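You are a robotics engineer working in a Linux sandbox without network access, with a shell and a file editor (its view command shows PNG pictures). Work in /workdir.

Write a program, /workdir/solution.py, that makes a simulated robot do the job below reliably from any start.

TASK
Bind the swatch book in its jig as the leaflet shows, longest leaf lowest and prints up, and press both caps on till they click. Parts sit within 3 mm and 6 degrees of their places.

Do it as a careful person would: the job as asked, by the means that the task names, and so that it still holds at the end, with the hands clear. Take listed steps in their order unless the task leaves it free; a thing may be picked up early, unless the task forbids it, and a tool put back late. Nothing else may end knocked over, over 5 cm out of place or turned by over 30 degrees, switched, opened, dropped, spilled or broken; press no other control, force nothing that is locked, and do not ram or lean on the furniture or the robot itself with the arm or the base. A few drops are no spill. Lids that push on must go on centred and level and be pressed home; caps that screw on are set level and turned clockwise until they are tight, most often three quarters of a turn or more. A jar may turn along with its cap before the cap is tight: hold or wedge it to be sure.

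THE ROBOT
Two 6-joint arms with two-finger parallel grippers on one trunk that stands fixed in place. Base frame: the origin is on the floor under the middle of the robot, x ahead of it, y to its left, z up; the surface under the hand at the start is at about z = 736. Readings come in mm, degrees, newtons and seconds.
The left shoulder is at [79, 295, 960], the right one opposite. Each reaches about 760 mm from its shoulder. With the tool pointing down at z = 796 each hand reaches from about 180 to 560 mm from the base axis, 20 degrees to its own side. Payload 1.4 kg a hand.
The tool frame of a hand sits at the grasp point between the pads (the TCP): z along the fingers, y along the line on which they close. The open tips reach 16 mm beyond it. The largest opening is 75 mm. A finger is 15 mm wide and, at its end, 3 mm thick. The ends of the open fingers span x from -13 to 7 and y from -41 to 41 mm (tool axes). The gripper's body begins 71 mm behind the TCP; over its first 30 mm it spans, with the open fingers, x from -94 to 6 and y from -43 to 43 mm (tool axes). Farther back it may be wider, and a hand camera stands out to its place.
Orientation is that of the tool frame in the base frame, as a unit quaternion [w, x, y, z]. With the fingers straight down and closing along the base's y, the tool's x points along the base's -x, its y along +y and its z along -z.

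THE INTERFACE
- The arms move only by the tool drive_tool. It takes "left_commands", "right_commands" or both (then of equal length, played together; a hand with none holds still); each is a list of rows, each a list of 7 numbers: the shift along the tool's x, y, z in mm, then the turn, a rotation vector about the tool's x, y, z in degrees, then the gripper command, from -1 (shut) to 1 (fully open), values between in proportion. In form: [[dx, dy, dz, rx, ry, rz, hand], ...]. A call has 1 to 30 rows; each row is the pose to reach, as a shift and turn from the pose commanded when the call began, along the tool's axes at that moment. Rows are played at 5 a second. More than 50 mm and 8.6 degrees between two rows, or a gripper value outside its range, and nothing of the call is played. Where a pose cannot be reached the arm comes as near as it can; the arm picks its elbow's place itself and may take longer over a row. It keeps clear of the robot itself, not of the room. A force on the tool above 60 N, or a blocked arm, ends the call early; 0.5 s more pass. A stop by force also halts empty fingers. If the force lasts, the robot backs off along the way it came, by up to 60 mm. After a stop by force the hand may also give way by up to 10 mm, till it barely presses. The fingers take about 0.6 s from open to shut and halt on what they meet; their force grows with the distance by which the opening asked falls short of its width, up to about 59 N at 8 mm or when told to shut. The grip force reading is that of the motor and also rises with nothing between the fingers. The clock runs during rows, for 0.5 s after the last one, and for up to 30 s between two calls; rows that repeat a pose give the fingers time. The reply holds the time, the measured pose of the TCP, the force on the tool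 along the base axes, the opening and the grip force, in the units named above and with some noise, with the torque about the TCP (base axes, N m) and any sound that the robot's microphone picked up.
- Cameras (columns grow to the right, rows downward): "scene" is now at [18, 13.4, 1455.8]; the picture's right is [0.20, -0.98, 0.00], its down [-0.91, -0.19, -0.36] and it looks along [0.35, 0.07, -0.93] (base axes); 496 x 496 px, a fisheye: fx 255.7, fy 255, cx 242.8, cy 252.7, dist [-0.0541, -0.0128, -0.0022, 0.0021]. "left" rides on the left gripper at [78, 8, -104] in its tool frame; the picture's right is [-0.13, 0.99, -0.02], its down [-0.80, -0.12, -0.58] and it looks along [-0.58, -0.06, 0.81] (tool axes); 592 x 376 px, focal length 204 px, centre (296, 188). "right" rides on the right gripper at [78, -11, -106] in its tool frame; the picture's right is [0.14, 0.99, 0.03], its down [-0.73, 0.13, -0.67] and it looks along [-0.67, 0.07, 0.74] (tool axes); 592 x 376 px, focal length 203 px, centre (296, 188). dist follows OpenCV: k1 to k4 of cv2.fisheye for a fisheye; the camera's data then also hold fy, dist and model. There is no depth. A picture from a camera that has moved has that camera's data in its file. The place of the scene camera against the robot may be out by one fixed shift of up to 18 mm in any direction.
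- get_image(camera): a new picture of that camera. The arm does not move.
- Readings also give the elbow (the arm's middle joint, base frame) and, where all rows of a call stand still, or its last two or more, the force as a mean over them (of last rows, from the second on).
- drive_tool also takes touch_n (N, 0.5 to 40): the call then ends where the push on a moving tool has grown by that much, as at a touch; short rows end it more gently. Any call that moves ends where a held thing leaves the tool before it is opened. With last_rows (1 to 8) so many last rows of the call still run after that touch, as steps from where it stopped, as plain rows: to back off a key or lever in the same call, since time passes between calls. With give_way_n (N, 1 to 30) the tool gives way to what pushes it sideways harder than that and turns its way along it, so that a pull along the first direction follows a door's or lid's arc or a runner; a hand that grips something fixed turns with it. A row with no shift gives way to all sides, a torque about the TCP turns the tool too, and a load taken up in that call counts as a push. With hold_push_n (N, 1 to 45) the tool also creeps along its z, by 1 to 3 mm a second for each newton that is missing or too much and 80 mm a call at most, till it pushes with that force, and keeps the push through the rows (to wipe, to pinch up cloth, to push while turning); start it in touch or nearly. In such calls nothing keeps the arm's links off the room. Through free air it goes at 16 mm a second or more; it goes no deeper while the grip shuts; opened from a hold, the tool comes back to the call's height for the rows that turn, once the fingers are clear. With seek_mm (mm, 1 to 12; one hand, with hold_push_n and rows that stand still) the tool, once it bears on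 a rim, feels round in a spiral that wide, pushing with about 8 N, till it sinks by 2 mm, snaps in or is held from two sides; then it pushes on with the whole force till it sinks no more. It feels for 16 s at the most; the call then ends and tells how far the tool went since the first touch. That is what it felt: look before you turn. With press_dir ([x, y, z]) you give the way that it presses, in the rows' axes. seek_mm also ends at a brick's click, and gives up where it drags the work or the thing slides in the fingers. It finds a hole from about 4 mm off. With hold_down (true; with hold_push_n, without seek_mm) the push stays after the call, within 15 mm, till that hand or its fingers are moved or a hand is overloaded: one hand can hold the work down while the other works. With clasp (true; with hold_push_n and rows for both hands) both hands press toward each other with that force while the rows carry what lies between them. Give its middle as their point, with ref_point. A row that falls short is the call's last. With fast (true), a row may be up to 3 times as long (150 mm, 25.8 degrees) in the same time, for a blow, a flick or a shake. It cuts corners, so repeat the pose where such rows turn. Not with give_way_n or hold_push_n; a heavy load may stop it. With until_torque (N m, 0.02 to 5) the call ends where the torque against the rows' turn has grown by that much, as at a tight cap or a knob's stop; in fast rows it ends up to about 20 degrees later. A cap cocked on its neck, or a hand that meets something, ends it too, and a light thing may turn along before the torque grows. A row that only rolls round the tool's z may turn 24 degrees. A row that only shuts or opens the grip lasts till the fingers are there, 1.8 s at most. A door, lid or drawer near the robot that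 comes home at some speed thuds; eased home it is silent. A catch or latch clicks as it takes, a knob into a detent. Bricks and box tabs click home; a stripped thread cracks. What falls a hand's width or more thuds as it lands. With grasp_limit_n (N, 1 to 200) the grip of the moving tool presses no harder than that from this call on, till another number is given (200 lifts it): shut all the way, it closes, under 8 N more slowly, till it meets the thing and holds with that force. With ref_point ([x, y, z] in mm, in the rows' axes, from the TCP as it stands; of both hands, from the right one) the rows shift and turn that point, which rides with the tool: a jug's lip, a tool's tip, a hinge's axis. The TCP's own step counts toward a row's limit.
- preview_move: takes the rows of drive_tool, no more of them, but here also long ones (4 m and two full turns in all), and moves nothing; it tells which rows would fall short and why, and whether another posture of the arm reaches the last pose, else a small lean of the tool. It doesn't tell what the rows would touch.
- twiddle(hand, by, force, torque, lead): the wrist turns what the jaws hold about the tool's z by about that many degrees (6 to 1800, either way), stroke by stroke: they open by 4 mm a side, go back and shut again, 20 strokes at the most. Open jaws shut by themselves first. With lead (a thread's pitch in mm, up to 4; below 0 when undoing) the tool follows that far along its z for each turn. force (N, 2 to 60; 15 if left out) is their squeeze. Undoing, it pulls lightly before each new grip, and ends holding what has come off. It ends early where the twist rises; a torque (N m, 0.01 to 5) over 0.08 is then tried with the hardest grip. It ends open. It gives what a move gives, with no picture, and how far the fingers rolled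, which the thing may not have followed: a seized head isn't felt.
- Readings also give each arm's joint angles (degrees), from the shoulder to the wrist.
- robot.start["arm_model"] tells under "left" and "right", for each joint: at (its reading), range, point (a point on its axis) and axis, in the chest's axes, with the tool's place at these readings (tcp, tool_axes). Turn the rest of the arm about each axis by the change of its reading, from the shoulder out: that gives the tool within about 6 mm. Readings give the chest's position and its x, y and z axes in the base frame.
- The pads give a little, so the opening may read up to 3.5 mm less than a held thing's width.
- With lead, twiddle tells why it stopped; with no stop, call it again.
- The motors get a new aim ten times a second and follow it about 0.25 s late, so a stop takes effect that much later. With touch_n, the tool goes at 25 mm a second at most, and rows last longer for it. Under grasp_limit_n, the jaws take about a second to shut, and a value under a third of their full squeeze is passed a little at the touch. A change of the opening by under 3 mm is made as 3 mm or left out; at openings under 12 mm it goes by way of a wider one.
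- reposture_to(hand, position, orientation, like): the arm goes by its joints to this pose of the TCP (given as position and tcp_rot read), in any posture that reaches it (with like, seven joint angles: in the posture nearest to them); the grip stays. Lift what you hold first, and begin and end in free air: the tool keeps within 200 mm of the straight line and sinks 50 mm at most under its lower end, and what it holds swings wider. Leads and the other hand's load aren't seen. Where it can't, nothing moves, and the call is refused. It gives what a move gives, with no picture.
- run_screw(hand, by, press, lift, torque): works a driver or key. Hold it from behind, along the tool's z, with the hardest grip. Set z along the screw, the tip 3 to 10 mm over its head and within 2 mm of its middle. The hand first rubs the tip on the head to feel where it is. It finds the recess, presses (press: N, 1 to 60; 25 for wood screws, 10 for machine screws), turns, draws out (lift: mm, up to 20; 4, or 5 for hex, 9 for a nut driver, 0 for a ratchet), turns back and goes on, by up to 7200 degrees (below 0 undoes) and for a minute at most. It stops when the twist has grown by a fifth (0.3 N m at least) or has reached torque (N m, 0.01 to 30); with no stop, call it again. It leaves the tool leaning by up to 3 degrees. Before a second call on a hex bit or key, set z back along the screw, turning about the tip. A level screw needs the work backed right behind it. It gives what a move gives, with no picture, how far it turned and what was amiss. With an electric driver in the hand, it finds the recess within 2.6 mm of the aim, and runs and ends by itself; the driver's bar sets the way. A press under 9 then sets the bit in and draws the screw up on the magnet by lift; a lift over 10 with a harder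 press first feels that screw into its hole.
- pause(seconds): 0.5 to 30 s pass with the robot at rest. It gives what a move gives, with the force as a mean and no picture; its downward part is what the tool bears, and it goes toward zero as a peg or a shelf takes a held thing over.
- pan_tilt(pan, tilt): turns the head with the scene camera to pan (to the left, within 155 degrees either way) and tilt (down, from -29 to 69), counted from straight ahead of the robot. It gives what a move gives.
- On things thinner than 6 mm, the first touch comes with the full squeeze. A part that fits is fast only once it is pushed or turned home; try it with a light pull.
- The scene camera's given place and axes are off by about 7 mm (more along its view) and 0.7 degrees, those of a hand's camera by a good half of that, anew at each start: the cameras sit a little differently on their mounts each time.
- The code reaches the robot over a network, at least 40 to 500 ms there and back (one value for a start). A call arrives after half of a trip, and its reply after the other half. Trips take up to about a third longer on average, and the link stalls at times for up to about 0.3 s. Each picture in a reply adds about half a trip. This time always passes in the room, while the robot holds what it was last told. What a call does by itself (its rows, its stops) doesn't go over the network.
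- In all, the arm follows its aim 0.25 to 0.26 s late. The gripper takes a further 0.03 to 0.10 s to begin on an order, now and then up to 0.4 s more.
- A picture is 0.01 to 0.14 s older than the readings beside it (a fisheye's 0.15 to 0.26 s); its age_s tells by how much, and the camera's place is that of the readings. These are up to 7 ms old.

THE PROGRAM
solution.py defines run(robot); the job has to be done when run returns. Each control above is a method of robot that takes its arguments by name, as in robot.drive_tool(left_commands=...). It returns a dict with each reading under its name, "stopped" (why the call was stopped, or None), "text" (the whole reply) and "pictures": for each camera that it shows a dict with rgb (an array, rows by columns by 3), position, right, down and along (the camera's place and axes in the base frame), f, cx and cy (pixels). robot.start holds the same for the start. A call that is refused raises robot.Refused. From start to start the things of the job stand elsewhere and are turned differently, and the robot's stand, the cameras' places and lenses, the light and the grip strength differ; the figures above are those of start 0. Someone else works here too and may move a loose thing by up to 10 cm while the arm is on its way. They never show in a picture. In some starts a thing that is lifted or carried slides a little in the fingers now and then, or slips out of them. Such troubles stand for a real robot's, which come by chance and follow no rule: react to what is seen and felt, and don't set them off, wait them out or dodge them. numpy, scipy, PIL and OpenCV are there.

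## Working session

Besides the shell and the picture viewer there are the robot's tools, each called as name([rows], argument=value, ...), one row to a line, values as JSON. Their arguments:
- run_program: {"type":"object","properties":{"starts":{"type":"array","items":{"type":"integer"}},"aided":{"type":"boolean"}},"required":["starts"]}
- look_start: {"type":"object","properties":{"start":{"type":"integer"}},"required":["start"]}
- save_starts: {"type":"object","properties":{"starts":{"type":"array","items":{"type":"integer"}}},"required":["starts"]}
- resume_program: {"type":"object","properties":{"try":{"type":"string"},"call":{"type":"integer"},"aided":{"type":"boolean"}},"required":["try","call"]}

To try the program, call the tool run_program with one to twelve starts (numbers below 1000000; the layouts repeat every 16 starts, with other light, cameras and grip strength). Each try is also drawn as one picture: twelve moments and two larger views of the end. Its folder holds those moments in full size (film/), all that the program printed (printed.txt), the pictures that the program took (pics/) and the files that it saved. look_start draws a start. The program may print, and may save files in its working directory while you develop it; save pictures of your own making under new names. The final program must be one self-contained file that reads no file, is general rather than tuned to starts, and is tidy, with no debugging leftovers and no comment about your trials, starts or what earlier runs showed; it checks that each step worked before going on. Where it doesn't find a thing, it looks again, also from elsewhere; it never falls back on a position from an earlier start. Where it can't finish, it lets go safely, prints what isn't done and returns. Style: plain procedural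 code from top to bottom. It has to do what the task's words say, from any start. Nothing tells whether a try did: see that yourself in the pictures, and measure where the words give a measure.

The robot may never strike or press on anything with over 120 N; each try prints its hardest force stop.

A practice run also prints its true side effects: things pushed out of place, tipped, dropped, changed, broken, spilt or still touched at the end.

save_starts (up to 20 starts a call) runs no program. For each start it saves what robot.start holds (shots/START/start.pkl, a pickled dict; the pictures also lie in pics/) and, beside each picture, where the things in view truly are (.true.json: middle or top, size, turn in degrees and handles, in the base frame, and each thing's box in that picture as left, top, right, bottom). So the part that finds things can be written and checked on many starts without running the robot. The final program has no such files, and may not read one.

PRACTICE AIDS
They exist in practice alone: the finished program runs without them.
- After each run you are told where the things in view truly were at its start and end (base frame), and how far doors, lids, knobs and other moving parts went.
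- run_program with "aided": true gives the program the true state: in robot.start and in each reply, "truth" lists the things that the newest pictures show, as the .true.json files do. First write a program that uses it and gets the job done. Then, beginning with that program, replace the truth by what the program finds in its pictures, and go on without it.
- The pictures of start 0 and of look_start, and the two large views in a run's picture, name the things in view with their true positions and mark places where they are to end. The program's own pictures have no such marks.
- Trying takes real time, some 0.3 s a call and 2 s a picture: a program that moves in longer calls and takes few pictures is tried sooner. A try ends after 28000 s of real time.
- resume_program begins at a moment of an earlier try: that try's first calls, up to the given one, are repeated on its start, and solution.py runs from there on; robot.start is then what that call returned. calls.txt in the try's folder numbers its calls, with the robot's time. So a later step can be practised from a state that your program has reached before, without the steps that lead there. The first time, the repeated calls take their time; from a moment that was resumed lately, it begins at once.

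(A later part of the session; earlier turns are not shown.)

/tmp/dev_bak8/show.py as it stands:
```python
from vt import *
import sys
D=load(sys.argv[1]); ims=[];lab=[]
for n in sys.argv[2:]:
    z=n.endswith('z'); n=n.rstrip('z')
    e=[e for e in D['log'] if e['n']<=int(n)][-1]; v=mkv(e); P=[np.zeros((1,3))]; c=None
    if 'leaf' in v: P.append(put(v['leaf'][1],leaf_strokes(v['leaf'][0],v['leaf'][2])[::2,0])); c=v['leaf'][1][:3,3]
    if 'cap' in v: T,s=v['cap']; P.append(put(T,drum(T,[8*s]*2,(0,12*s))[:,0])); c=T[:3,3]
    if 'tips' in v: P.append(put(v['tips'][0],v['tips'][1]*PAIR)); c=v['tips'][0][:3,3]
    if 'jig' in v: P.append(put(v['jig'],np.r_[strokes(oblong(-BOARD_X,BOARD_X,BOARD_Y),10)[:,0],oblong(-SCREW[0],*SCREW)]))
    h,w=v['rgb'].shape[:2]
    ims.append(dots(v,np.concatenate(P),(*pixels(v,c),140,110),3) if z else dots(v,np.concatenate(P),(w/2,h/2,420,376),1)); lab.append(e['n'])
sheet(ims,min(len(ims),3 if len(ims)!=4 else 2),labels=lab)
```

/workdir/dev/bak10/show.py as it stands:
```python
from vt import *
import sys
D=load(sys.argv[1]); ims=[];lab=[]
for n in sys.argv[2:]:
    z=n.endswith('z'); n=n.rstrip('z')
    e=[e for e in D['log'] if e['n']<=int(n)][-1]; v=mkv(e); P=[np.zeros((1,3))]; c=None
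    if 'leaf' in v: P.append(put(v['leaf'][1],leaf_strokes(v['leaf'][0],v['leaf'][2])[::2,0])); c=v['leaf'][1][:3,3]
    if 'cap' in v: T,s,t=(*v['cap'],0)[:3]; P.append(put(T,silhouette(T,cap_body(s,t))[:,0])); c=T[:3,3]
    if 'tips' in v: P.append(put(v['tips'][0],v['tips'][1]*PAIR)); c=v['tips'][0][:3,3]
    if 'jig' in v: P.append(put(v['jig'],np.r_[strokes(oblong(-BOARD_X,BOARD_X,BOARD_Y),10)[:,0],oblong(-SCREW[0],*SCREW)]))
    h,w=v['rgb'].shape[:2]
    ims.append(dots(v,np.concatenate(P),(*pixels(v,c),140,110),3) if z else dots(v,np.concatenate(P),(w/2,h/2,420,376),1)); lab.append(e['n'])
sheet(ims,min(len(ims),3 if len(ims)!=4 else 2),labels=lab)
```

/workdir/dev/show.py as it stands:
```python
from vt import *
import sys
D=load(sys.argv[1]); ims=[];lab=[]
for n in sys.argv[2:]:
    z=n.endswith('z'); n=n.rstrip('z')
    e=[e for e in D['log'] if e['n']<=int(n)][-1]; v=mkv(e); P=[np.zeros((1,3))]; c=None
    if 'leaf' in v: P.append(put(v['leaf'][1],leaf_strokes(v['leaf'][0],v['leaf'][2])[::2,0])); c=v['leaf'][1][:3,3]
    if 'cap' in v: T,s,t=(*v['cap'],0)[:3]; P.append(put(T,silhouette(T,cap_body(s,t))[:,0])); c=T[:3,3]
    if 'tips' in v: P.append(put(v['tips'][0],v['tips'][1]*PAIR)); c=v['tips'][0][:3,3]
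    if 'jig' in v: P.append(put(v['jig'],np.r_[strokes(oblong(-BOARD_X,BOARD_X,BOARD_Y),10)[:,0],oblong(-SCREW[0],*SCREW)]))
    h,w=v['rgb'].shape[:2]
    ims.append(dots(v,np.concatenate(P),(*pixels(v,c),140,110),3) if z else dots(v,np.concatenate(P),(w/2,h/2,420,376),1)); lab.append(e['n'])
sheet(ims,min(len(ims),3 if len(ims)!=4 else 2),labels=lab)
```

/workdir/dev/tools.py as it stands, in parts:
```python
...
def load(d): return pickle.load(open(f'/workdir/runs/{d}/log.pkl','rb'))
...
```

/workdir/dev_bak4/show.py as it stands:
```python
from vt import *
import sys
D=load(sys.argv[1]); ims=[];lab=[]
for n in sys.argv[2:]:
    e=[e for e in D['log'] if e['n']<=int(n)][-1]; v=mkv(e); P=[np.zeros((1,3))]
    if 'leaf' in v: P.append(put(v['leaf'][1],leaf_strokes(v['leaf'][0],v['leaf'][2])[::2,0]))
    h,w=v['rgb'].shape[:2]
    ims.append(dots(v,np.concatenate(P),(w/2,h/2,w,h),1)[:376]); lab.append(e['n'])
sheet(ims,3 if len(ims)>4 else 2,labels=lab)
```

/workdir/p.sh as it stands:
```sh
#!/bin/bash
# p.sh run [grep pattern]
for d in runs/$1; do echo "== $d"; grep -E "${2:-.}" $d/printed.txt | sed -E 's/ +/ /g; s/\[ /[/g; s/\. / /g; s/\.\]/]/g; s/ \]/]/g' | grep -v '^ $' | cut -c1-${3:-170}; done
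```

View /workdir/pics/a.png

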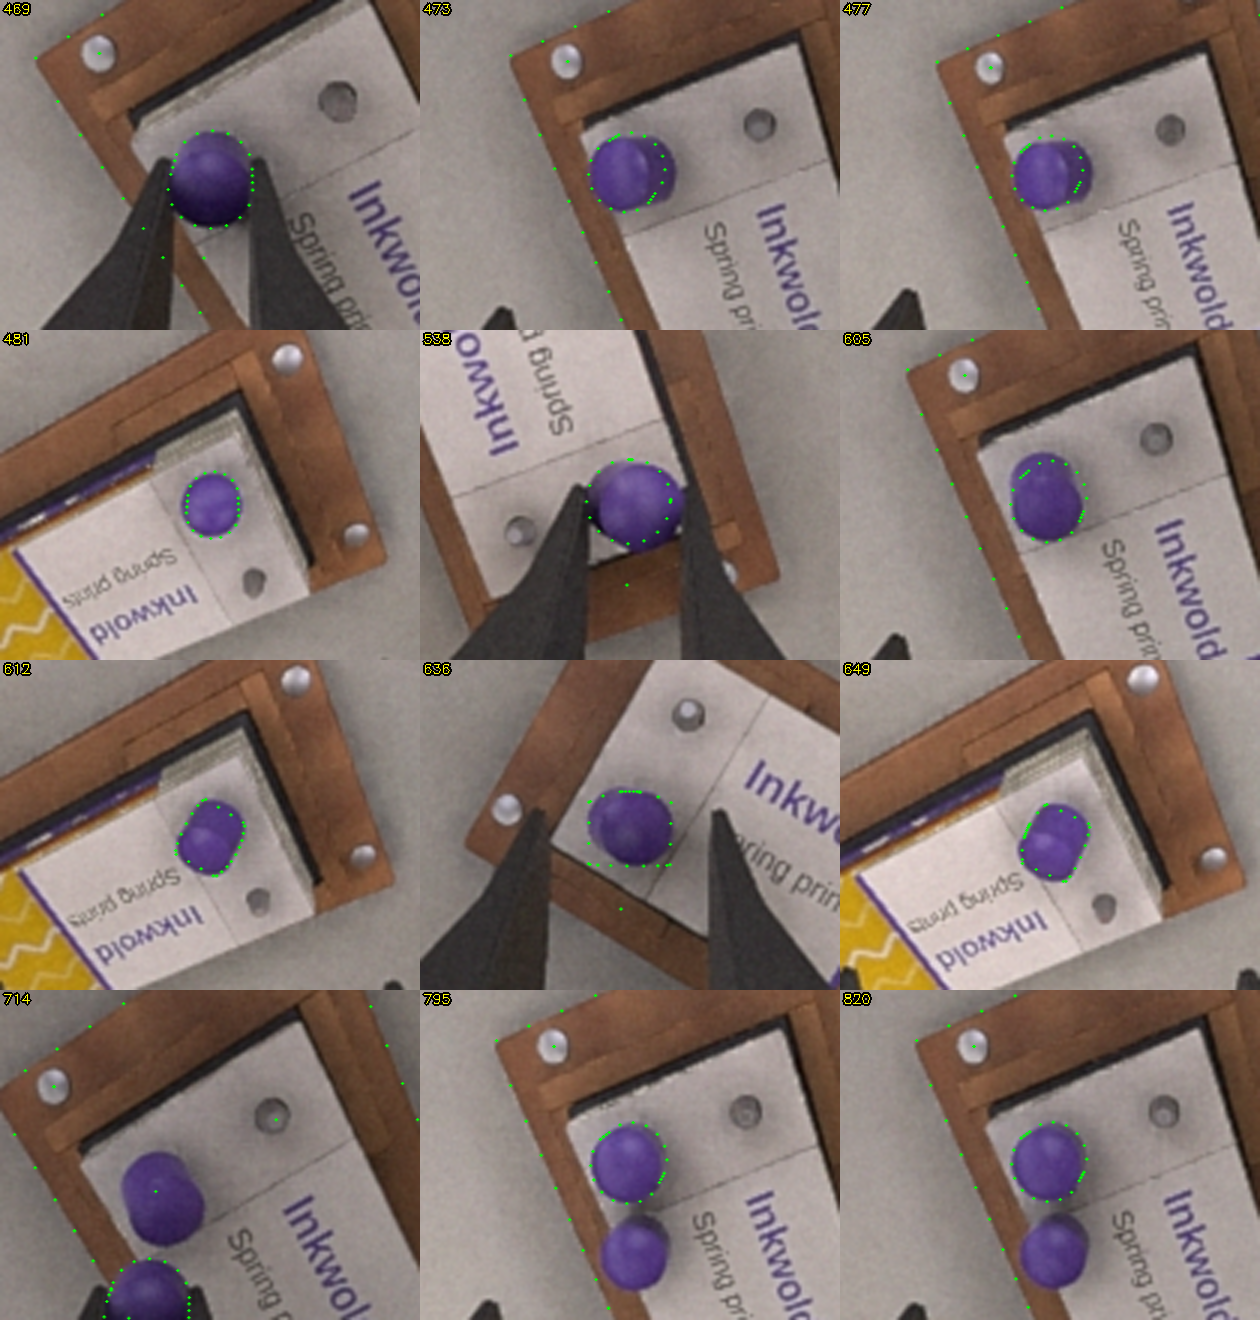

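```bash
cd /workdir; ./p.sh '054_start2031' '.' 230 | awk '/^#595/,/^#1000/' | grep -v -E 'hover' | head -70;  ./p.sh '054_start2031' '.' 200 | awk '/^#5[89]/' | grep -E 'press|touch|REPLY'; ./p.sh '054_start2024' '.' 260 | awk '/^#5[4-6]/' | grep -v hover;  ./p.sh '054_start2035' '.' 260 | awk '/^#12[78][0-9]/' | grep -v hover
```

```text
#595 on post 0.955 [0.4 -0.8 -1.4 0 0.2 -0]
#595 CHECKPOINT 1
#600 scene caps [(0.91, array([598., -324])), (0.91, array([556., -14])), (0.41, array([510., -202])), (0.4, array([554., -212]))]
#603 found cap 1 [601.6 -326.6 735.6 -0.1 0.1 5.7] 0 -3.02
#603 plan right [597.6 -333.4 755.2 -139.3 -80.4 -37.3] [557.9 -24.7 804.6 -110.4 -110.4 -29.6] True
#619 high 2.12 [0.4 2.4 -2.1 -0 0.8 0.2] 0 0.5
#620 width 15.7 17.1
#622 held cap [-3.7 -0.3 23 -173.6 0.2 -47.2]
#627 gauge [0.9 -3.7 2 -0.2 -1.3 -0.1] [2.2, -1.2, 5.3]
#629 REGAIN right False [0.47 1.87 -1.71 0.77 1.06 0.63]
#631 tips [105.14 7.91] 0.853 True
#641 entered [-0.6 0.2 -6.6 0.1 -0 -0.1]
#645 on post 1 [-1.1 0 -2.5 -0.1 0.4 0]
#669 touch [-0.1 2.4 -1.7 -0.1 1 0.1] [0.6, 0.3, 3.5] right [550.7 -13.6 804.6 113.9 125 16.5]
#670 press 8 [1.9, 1.0, 6.2]
#671 press 14 [5.1, 1.6, 13.7]
#672 press 20 [-0.8, 0.3, 18.4]
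#673 press 26 [-2.1, -1.2, 25.0]
#674 press 32 [0.6, -0.5, 28.5]
#675 press 38 [8.2, 5.5, 36.0]
#676 REPLY ['heard: snap', 'stopped in row 5 (right hand): the arm was blocked (hand on something outside); the commanded pose is now the measured one']
#676 SETBACK stopped in row 5 (right hand): the arm was blocked (hand on something outside); the commanded pose is now the measured one
cap: stopped in row 5 (right hand): the arm was blocked (hand on something outside); the commanded pose is now the measured one
#677 REPLY ["right hand out of reach, approached as far as the arm can: row 1 (row 1: the arm can't take that pose from this posture; short by 0.0 mm and 3.0 degrees)"]
#677 SETBACK the arm fell short
cap: the arm fell short
#678 REGAIN right True [-0.5 -0.53 -7.42 6.03 -0.92 0.88]
#680 on post 0 [1.8 1 1.3 -0.2 -0.1 0]
#682 on post 0 [0.4 0.7 -0.1 -0 0 0]
#684 on post 0 [-2.6 0.1 0.2 -0.1 -0.1 0]
#688 found cap 1 [504.2 -11.9 772.6 -0.4 -0.3 3.6] 0 34
#692 spots 40
#692 plan right [497.4 -8 792.2 161.1 -43.2 43.2] [557.8 -25.4 804.6 -110.4 -110.4 -29.6] True
#706 high -3.33 [-1.8 0.9 2.5 0 -2.1 -0.1] 0 0.5
#718 high 1.9 [1.1 -0.7 -1.7 0.8 -0.8 0.8] 0 -1
#719 width 15.8 17.1
#721 held cap [-3.8 0.2 22.4 172.9 -0.7 46.8]
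#728 gauge [0.8 -1.6 3 -0.4 -0.5 0.2] [1.4, -2.8, 5.1]
#731 tips [105.02 11.15] 0.383 True
#820 entered [-8.5 -4.1 -8.8 0.3 1.6 -0.9]
#823 tips [105.6 11.77] 0.162 True
#912 entered [-8.1 -3.8 -5.5 1.9 -0.3 0.1]
#914 entered [-4.7 -4.5 -7.4 0.6 0.3 -0.4] again
#917 tips [109.78 12.51] 0.0688 True
#976 REPLY ['stopped in row 6 (right hand): the held thing left the tool; the commanded pose is now the measured one']
#976 SETBACK stopped in row 6 (right hand): the held thing left the tool; the commanded pose is now the measured one
cap: stopped in row 6 (right hand): the held thing left the tool; the commanded pose is now the measured one
#980 REGAIN right True [0.57 -1.76 0.18 0.71 0.76 0.75]
#982 on post 1 [-4.7 -0.8 -2.5 -0.5 0.4 -0]
The book is bound, and both caps have clicked.
#985 askew [7.94 6.47 5] 1.99
#997 short 1.75
#999 stack -11.5
#1005 stack -10.9
#1007 stack width 0.7
#1011 askew [7.94 6.47 5] -3.91
#1020 short 0.794
#1021 stack -10.1
#1025 stack -10.8
#1026 stack width 0
#1030 askew [7.94 6.47 5] 1.89
#1043 short 2.3
#1045 stack -12.7
#1050 stack -12.2
#1052 stack width 0
#1057 askew [7.94 6.47 5] 2.09
#1068 short 2.06
#1070 stack -11.5
#1072 stack width 0
#1076 askew [7.94 6.47 5] 4.79
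#584 touch [1 0.9 -1.8 -0.2 -0.2 0] [1.4, 1.0, 3.2] right [521.9 -11.2 804.7 116.1 128.1 11.2]
#585 press 8 [6.8, 4.2, 7.9]
#586 press 14 [0.4, -0.1, 14.4]
#587 press 20 [1.1, 0.5, 19.4]
#588 REPLY ['heard: snap']
#588 press 26 [2.5, 1.3, 22.9]
#589 pressed [1.1 0.9 -0.2 1.2 -0.9 -0.2]
#550 touch [1.1 -1.2 -2.7 1 -1.4 -0] [0.9, -0.3, 4.3] left [486.7 41.1 802.3 117.8 -136.1 -0]
#551 press 8 [-5.7, 3.4, 6.8]
#552 press 14 [-5.4, 2.8, 12.2]
#553 press 20 [-1.0, 0.7, 18.9]
#554 press 26 [-1.7, 1.3, 24.9]
#555 press 32 [3.9, -1.9, 29.2]
#556 REPLY ['stopped in row 4 (left hand): the force on the tool passed its limit at 60 N (the readings are from after the stop); the commanded pose is now the measured one']
#556 SETBACK stopped in row 4 (left hand): the force on the tool passed its limit at 60 N (the readings are from after the stop); the commanded pose is now the measured one
#557 REPLY ['heard: snap']
#561 REGAIN left True [0.53 0.56 -1.76 0.34 -1.13 0.64]
#563 on post 1 [-0.5 0.1 -2.7 0.2 0.1 0]
#1276 touch [-1.4 1.2 -0.9 0.2 -1 0.3] [0.9, -1.3, 4.4] left [413.9 237.4 806.7 35.8 176.4 0]
#1277 press 8 [5.4, -2.4, 9.1]
#1278 press 14 [4.9, -1.5, 15.5]
#1279 press 20 [1.9, -1.3, 20.4]
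#1280 press 26 [0.7, -0.6, 24.7]
#1281 REPLY ['heard: snap', 'stopped in row 5 (left hand): the force on the tool passed its limit at 65 N (the readings are from after the stop); the commanded pose is now the measured one']
#1281 SETBACK stopped in row 5 (left hand): the force on the tool passed its limit at 65 N (the readings are from after the stop); the commanded pose is now the measured one
#1284 REGAIN left True [-0.41 -1.7 0.61 -0.6 -1.05 0.84]
#1286 on post 1 [-0.2 0.9 -2 0.2 0.3 0]
#1288 askew [0 0.51 0.3] -0.181
```

```bash
cd /workdir; ./p.sh '054_start2031' 'cover|tips|short|stack|width' 130 | head -32; sed -n '668,681p' runs/054_start2031/calls.txt | cut -c1-400; cd dev;  python3 -W ignore show.py 054_start2031 645 669 680 688
```

```text
== runs/054_start2031
#41 cover [111.7 13.8 4 0 0 2.2] 1.07 0.759
#43 tips [112.47 15.26] 0.779 True
#56 short 2.39
#58 stack -5.1
#60 width 63.7 64.5
#65 cover [106.5 8.3 4 0 0 1.2] 1.08 0.982
#67 tips [106.85 9.14] 0.798 True
#80 short 4.12
#82 stack -5.23
#84 width 63.7 64.6
#90 cover [106.7 7.8 4 0 0 1.2] 1.08 0.991
#92 tips [107.05 8.57] 0.768 True
#103 short 1.16
#104 stack -5.33
#112 stack -2.45
#116 stack -5.07
#117 width 63.5 64.6
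#124 cover [104.3 7.6 4 0 0 0.8] 1.08 0.991
#126 tips [104.72 8.43] 0.804 True
#150 width 56.9 58.1
#160 width 56.9 57.8
#193 width 56.9 57.8
#197 tips [104.91 8.83] 0.722 True
#221 tips [104.78 8.47] 0.918 True
#250 width 56.9 57.8
#256 tips [104.78 8.47] 0.835 True
#278 tips [104.76 9.14] 0.811 True
#307 width 56.9 57.8
#331 width 57.1 57.8
#336 tips [104.56 9.13] 0.798 True
#366 tips [104.43 8.52] 0.798 True
668 1354.9 s drive_tool
669 1355.0 s get_image
670 1356.6 s drive_tool
671 1358.1 s drive_tool
672 1359.7 s drive_tool
673 1361.2 s drive_tool
674 1362.8 s drive_tool
675 1364.3 s drive_tool
676 1366.4 s drive_tool
677 1368.6 s drive_tool
678 1372.5 s drive_tool
679 1373.3 s reposture_to
680 1373.4 s get_image
681 1375.4 s drive_tool
```

View /workdir/pics/a.png

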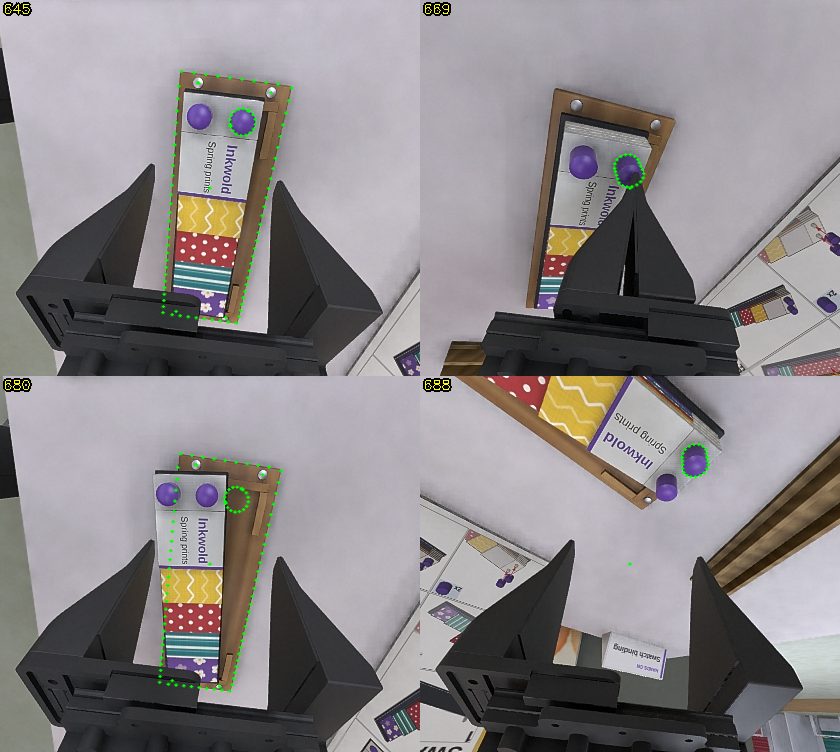

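```bash
cd /workdir; cat > solution.py <<'E'
def run(robot):
    print(robot.start["text"])
    print(robot.get_image(camera="right")["text"])
    print(robot.pause(seconds=1)["text"])
    print(robot.drive_tool(right_commands=[[0,0,0,0,0,0,-0.65]]*2)["text"])
    robot.get_image(camera="right")
E
cd dev; cat > /tmp/e.py <<'E'
from vt import *
D=load('054_start2031')
for e in D['log']:
    if 660<=e['n']<=680: print(e['n'],e['joints'].round(1))
E
PYTHONPATH=$PYTHONPATH:. python3 -W ignore /tmp/e.py; cat kin.py
```

```text
662 [ 28.1  57.7  58.4  47.3   4.6 110. ]
667 [ 28.   57.7  58.2  47.2   3.7 109.9]
669 [ 28.   58.5  58.4  46.6   3.6 109.9]
680 [ 19.7  55.   58.2  57.3 -14.7 113.5]
import itertools
import re

import cv2
import numpy as np
from scipy.optimize import least_squares
from scipy.spatial.transform import Rotation

HANDS = ("left", "right")
SIDE = {"left": 1, "right": -1}
UP = np.array([0.0, 0.0, 1.0])

# ---------------------------------------------------------------- poses (4 x 4, mm, degrees)


def pose(shift=(0, 0, 0), turn=(0, 0, 0)):
    T = np.eye(4)
    T[:3, :3] = cv2.Rodrigues(np.radians(np.array(turn, float)))[0]
    T[:3, 3] = shift
    return T


def inv(T):
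    return np.linalg.inv(T)


def put(T, points):
    return np.asarray(points, float) @ T[:3, :3].T + T[:3, 3]


def turn_of(T):
    return np.degrees(Rotation.from_matrix(T[:3, :3]).as_rotvec())


def heading_of(T):
    return np.degrees(np.arctan2(T[1, 0], T[0, 0]))


def levelled(T):
    return pose(T[:3, 3], (0, 0, heading_of(T)))


def norm(v):
    return float(np.linalg.norm(v))


# ---------------------------------------------------------------- the arms' geometry


def arm_links(model, chest):
    point, axis = np.array(model["point"]), np.array(model["axis"])
    wrist = point[5] + axis[5] * (axis[5] @ (point[4] - point[5]))
    fore = point[4] - point[3]
    return {
        "base": np.array([*point[0, :2], point[1, 2]]) + chest,
        "offset": norm((point[1] - point[0])[:2]),
        "upper": norm(point[3] - point[1]),
        "fore": norm(fore),
        "bend": model["at"][1] + model["at"][3] - np.degrees(np.arccos(fore[2] / norm(fore))),
        "wrist": norm(wrist - point[4]),
        "tool": np.array(model["tool_axes"]) @ (model["tcp"] - wrist),
    }


def forward(arm, q):
    T = pose(arm["base"], (0, 0, q[0])) @ pose((arm["offset"], 0, 0), (0, q[1], 0))
    T = T @ pose((0, 0, arm["upper"]), (0, q[2] - arm["bend"], 0))
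    T = T @ pose((0, 0, arm["fore"]), (0, q[3] + arm["bend"], 0))
    T = T @ pose((0, 0, arm["wrist"]), (q[4], 0, 0)) @ pose(turn=(0, 0, q[5]))
    return T @ pose(arm["tool"])


def slopes(arm, q, carried=np.eye(4)):
    """How a pose that the tool carries shifts and turns (rows) for a degree of each joint (columns)."""
    T, *moved = (forward(arm, q + step) @ carried for step in [0, *np.eye(6) / 100])
    return 100 * np.column_stack([np.r_[(M - T)[:3, 3], turn_of(M @ inv(T))] for M in moved])


def joints_for(arm, T, error=0):
    """Joint readings for a tool pose, and how far (about degrees) it lies inside the arm's limits."""
    w = T[:3, 3] - T[:3, :3] @ arm["tool"] - arm["base"]
    swing = np.degrees(np.arctan2(w[1], w[0]))
    M = pose(turn=(0, 0, -swing)) @ T
    pitch = np.arctan2(M[0, 2], M[2, 2]) % (2 * np.pi)
    lean, roll = np.degrees([np.arcsin(np.clip(-M[1, 2], -1, 1)), np.arctan2(M[1, 0], M[1, 1])])
    out = np.hypot(w[0], w[1]) - arm["offset"] - arm["wrist"] * np.sin(pitch)
    up = w[2] - arm["wrist"] * np.cos(pitch)
    a, b, span = arm["upper"], arm["fore"], np.hypot(out, up)
    elbow = np.arccos(np.clip((span**2 - a * a - b * b) / (2 * a * b), -1, 1))
    lift = np.arctan2(out, up) - np.arctan2(b * np.sin(elbow), a + b * np.cos(elbow))
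    lift, elbow = np.degrees(lift), np.degrees(elbow) + arm["bend"]
    q = np.array([swing, lift, elbow, np.degrees(pitch) - lift - elbow, lean, roll]) - error
    room = min((a + b - span) / 3, (out - 110) / 3, 153 - q[2], 88 - abs(q[3]), 88 - abs(q[4]), 118 - abs(q[5]))
    return q, room
```

resume_program(try="054_start2031", call=676, aided=true)

```text
start 2031: the program ran to its end; ended at 1370 s after 4 calls; force stops 0; side effects: book cap0 is still touched; picture: runs/055_start2031/film.png
truly, at the start (base frame, mm): floral swatch leaf middle [529.0, 156.0, 757.0], turned -70.0 degrees; striped swatch leaf middle [421.0, -378.0, 757.0], turned 73.0 degrees; spotted swatch leaf middle [613.0, 187.0, 757.0], turned -70.0 degrees; zigzag swatch leaf middle [444.0, 126.0, 757.0], turned -70.0 degrees; title cover middle [510.0, -408.0, 757.0], turned -108.0 degrees; post cap middle [598.0, -326.0, 741.0], turned -83.0 degrees; post cap middle [389.0, -105.0, 741.0], turned -170.0 degrees; short leaf rest middle [465.0, -391.0, 744.0], turned -107.0 degrees
truly, at the end (base frame, mm): floral swatch leaf middle [535.0, -114.0, 751.0], turned -94.0 degrees; striped swatch leaf middle [536.0, -95.0, 755.0], turned -94.0 degrees; spotted swatch leaf middle [537.0, -76.0, 760.0], turned -94.0 degrees; zigzag swatch leaf middle [539.0, -58.0, 764.0], turned -94.0 degrees; title cover middle [540.0, -39.0, 768.0], turned -94.0 degrees; post cap middle [557.0, -14.0, 779.0], turned -65.0 degrees; post cap middle [527.0, -12.0, 779.0], turned 71.0 degrees; back cover middle [534.0, -116.0, 762.0], turned -94.0 degrees; long leaf rest middle [530.0, 155.0, 745.0], turned -71.0 degrees; leaflet middle [843.0, -230.0, 871.0], turned -101.0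 degrees; short leaf rest middle [465.0, -391.0, 744.0], turned -107.0 degrees
0.652, 0.745, 0.12]
right_wrist_force: [-11.7, -8.2, 4.3]
right_mean force: [6.74, 3.17, 43.17]
right_torque: [-0.03, -0.07, -0.05]
right_grip_width: 0.0
right_finger_force: 41.7
right_joint angles: [28.0, 58.1, 0.0, 61.2, 44.5, 93.8, 109.8]
right_elbow: [274.9, -185.0, 1099.9]
right joints allow a turn about the tool's z of: [0.0, -50.0]
chest position: [-0.0, -0.1, 960.0]
chest axes: [[1.0, -0.0002, 0.0001], [0.0002, 1.0, 0.0], [-0.0001, 0.0, 1.0]]
head pan, tilt: [0.0, 60.0]
heard: snap
stops so far: 1
stopped in row 5 (right hand): the arm was blocked (hand on something outside); the commanded pose is now the measured one
taken
time: 1368.0
left_position: [199.4, 496.8, 958.5]
left_tcp_rot: [-0.005, -0.486, 0.874, -0.009]
left_wrist_force: [0.4, 1.1, 0.3]
left_mean force: [0.31, 0.38, 0.32]
left_torque: [-0.04, 0.02, -0.03]
left_grip_width: 70.0
left_finger_force: 0.2
left_joint angles: [-55.6, 3.9, 0.0, 105.6, 71.4, 89.3, 2.6]
left_elbow: [81.0, 331.0, 1223.0]
right_position: [550.6, -3.7, 808.1]
right_tcp_rot: [0.082, 0.651, 0.744, 0.124]
right_wrist_force: [-13.4, -7.1, 3.6]
right_mean force: [-12.87, -7.3, 3.49]
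right_torque: [0.03, -0.02, 0.0]
right_grip_width: 0.0
right_finger_force: 42.1
right_joint angles: [28.0, 58.2, 0.0, 60.0, 45.2, 93.6, 109.9]
right_elbow: [276.1, -185.2, 1099.0]
chest position: [0.1, 0.0, 960.0]
chest axes: [[1.0, 0.0, 0.0001], [0.0, 1.0, 0.0], [-0.0001, 0.0, 1.0]]
head pan, tilt: [0.0, 60.0]
stops so far: 1
time: 1369.4
left_position: [199.4, 496.8, 958.5]
left_tcp_rot: [-0.005, -0.486, 0.874, -0.009]
left_wrist_force: [0.8, 1.1, -1.0]
left_mean force: [0.54, 0.54, 0.33]
left_torque: [-0.01, 0.0, -0.01]
left_grip_width: 70.0
left_finger_force: 0.0
left_joint angles: [-55.6, 3.9, 0.0, 105.6, 71.4, 89.3, 2.6]
left_elbow: [81.0, 331.0, 1223.0]
right_position: [557.0, -2.9, 812.3]
right_tcp_rot: [0.088, 0.652, 0.741, 0.135]
right_wrist_force: [3.9, 0.9, 0.2]
right_mean force: [2.9, 1.08, 0.94]
right_torque: [-0.01, -0.04, -0.03]
right_grip_width: 13.0
right_finger_force: 0.0
right_joint angles: [27.9, 58.0, 0.0, 59.9, 44.1, 93.9, 110.0]
right_elbow: [275.1, -186.1, 1100.1]
right hand out of reach, approached as far as the arm can: row 1 (row 1: the arm can't take that pose from this posture; short by 0.0 mm and 3.0 degrees)
right joints allow a turn about the tool's z of: [0.0, -50.0]
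chest position: [0.1, 0.0, 960.0]
chest axes: [[1.0, 0.0, 0.0], [0.0, 1.0, 0.0], [0.0, 0.0, 1.0]]
head pan, tilt: [0.0, 60.0]
stops so far: 1
```

```bash
cd /workdir; cat > solution.py <<'E'
import numpy as np
from scipy.spatial.transform import Rotation
def show(r):
    print(r["right_position"], r["right_joint angles"], r["right_wrist_force"], [l[:150] for l in r["text"].split("\n") if "reach" in l or "stopped" in l])
    return r
def run(robot):
    r=show(robot.start)
    def up(r,h,g):
        R=Rotation.from_quat(np.roll(r["right_tcp_rot"],-1)).as_matrix()
        return [[*(R.T@[0,0,z]),0,0,0,g] for z in list(np.linspace(0,h,5)[1:])+[h,h]]
    r=show(robot.drive_tool(right_commands=up(r,40,-1)))
    r=show(robot.drive_tool(right_commands=up(r,0,-1)))
    r=show(robot.drive_tool(right_commands=up(r,20,-1)))
    r=show(robot.drive_tool(right_commands=up(r,0,1)))
E
```

```text
(no output)
```

resume_program(try="054_start2031", call=676)

```text
start 2031: the program ran to its end; ended at 1374 s after 4 calls; force stops 0; side effects: none; picture: runs/056_start2031/film.png
truly, at the start (base frame, mm): floral swatch leaf middle [529.0, 156.0, 757.0], turned -70.0 degrees; striped swatch leaf middle [421.0, -378.0, 757.0], turned 73.0 degrees; spotted swatch leaf middle [613.0, 187.0, 757.0], turned -70.0 degrees; zigzag swatch leaf middle [444.0, 126.0, 757.0], turned -70.0 degrees; title cover middle [510.0, -408.0, 757.0], turned -108.0 degrees; post cap middle [598.0, -326.0, 741.0], turned -83.0 degrees; post cap middle [389.0, -105.0, 741.0], turned -170.0 degrees; short leaf rest middle [465.0, -391.0, 744.0], turned -107.0 degrees
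truly, at the end (base frame, mm): floral swatch leaf middle [535.0, -114.0, 751.0], turned -94.0 degrees; striped swatch leaf middle [536.0, -95.0, 755.0], turned -94.0 degrees; spotted swatch leaf middle [537.0, -76.0, 760.0], turned -94.0 degrees; zigzag swatch leaf middle [539.0, -58.0, 764.0], turned -94.0 degrees; title cover middle [540.0, -39.0, 768.0], turned -94.0 degrees; post cap middle [557.0, -14.0, 779.0], turned -65.0 degrees; post cap middle [527.0, -12.0, 779.0], turned 71.0 degrees; back cover middle [534.0, -116.0, 762.0], turned -94.0 degrees; long leaf rest middle [530.0, 155.0, 745.0], turned -71.0 degrees; leaflet middle [843.0, -230.0, 871.0], turned -101.0 degrees
[548.1, -6.1, 803.2] [28.0, 58.1, 0.0, 61.2, 44.5, 93.8, 109.8] [-11.7, -8.2, 4.3] ['stopped in row 5 (right hand): the arm was blocked (hand on something outside); the commanded pose is now the measured one']
[542.8, -8.2, 824.6] [28.0, 58.0, 0.0, 55.5, 53.1, 93.6, 109.8] [-11.2, -5.1, -1.5] []
[542.8, -8.2, 824.6] [28.0, 58.0, 0.0, 55.5, 53.1, 93.6, 109.8] [-10.2, -7.3, -1.4] []
[544.5, -7.6, 843.1] [28.0, 57.7, 0.0, 51.8, 57.0, 93.6, 109.8] [-8.8, -5.2, -1.4] []
[544.3, -7.7, 843.0] [28.0, 57.7, 0.0, 51.8, 57.1, 93.6, 109.8] [-9.0, -4.6, -1.4] []
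```

```bash
cd /workdir/dev;  python3 -W ignore show.py 054_start2039 334 349 364; cat > /tmp/e.py <<'E'
from vt import *
for r,n,name in ('054_start2039',364,'zigzag'),('053_start2024',738,'title'):
    D=load(r); e=[e for e in D['log'] if e['n']<=n][-1]
    print([t for t in e['truth'] if name in t['name']], D['job']['table'], D['job']['jig'][:3,3], D['job']['size'])
E
PYTHONPATH=$PYTHONPATH:. python3 -W ignore /tmp/e.py; cat vt.py; cat drop1.py
```

```text
[{'name': 'zigzag swatch leaf', 'centre': [383.0, -16.0, 745.0], 'size': [103.0, 50.0, 4.0], 'yaw': -86.0, 'tilt': 26, 'foot_top_z': [732.0, 758.0]}] 735.5341594580152 [433.43 -63.34 741.53] 0.9379629629629631
[{'name': 'title cover', 'centre': [432.0, -45.0, 755.0], 'size': [72.0, 52.0, 4.0], 'yaw': -86.0, 'tilt': 36, 'foot_top_z': [738.0, 772.0]}] 748.954867015333 [476.82 -55.24 754.95] 0.963888888888889
from kin import *
from tools import *
exec(open('/workdir/dev/vis.py').read())
exec(open('/workdir/dev/things.py').read())
from vis0 import draw,RUNS,scale_of,table_of
MO=pickle.load(open('/workdir/dev/mounts.pkl','rb'))
def mkview(d,e):
    v=dict(e['pic']); h=e['cam']
    if h=='scene': v['pose']=camera_pose(v); v['clear']=np.ones(v['rgb'].shape[:2],np.float32)
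    else: v['pose']=e['read'][h]@MO[d,h]; v['clear']=beside_gripper(v,MO[d,h],e['r'][h+'_grip_width'])
    v['clear'][[0,1,-2,-1]]=0; v['clear'][:,[0,1,-2,-1]]=0
    v['colour']=(v['rgb']/table_colour(v,740)).astype(np.float32); return v
exec(open('/workdir/dev/move.py').read())
def mkv(e):
    v=dict(e); v['rgb']=cv2.imdecode(e['rgb'],1)
    v['clear']=beside_gripper(v,e['mount'],e['width']) if 'mount' in e else np.ones(v['rgb'].shape[:2],np.float32); return balanced(v,e['table'])
def dots(v,P,box,k=3,col=(0,255,0),r=16):
    "zoomed crop box=(cx,cy,w,h) with camera-frame points P"
    o=(int(np.clip(box[0]-box[2]/2,0,v['rgb'].shape[1]-box[2])),int(np.clip(box[1]-box[3]/2,0,v['rgb'].shape[0]-box[3]))); im=zoom(v['rgb'],(*o,o[0]+box[2],o[1]+box[3]),k)
    for p in pixels(v,np.reshape(P,(-1,3))): cv2.circle(im,tuple((((p-o+.5)*k-.5)*16).astype(int).tolist()),r,col,-1,cv2.LINE_AA,4)
    return im
ER=pickle.load(open('/workdir/dev/errors.pkl','rb'))
def mkcal(d,e,D):
    v=mkview(d,e); h=e['cam']; a=D['arms'][h]; v['pose']=pose(-ER[d][:3])@forward(a,joints_for(a,e['read'][h])[0]+ER[d,h])@MO[d,h]; return v
WHICH='fszt01'; TIMES=1
_follow=follow; _checkpoint=checkpoint; DROP=[]; RNG=[]
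def checkpoint(job,key):
    if not RNG: RNG.append(np.random.default_rng(int(job['table']*1e4)))
    _checkpoint(job,key); DROP[:]=[key]*(str(key)[0] in WHICH)*TIMES
def follow(arm,poses,hold=0):
    near=norm((poses[-1]-JOB[0]['jig']@tips(JOB[0]))[:3,3])<90 if 'size' in JOB[0] else False
    if not(DROP and arm['held'] is not None and len(poses)>16 and near): return _follow(arm,poses,hold)
    DROP.pop(); d=np.array([norm((T-poses[-1])[:3,3]) for T in poses]); k=int(np.argmax(d<RNG[0].uniform(15,150))); k=min(max(k,4),len(poses)-4)
    _follow(arm,poses[:k-3],0)
    rows=[joints_for(arm,T,arm['error'])[0] for T in poses[k-3:k+3]]; c=commands(arm,rows)
    for r in list(c.values())[0][1:]: r[6]=2*min(75,arm['width']+8)/75-1
    read(arm,arm['robot'].drive_tool(**c,fast=True)); arm['aim']=rows[-1]; say('DROPPED',look(JOB[0],arm)['n']); raise Setback('dropped')
```

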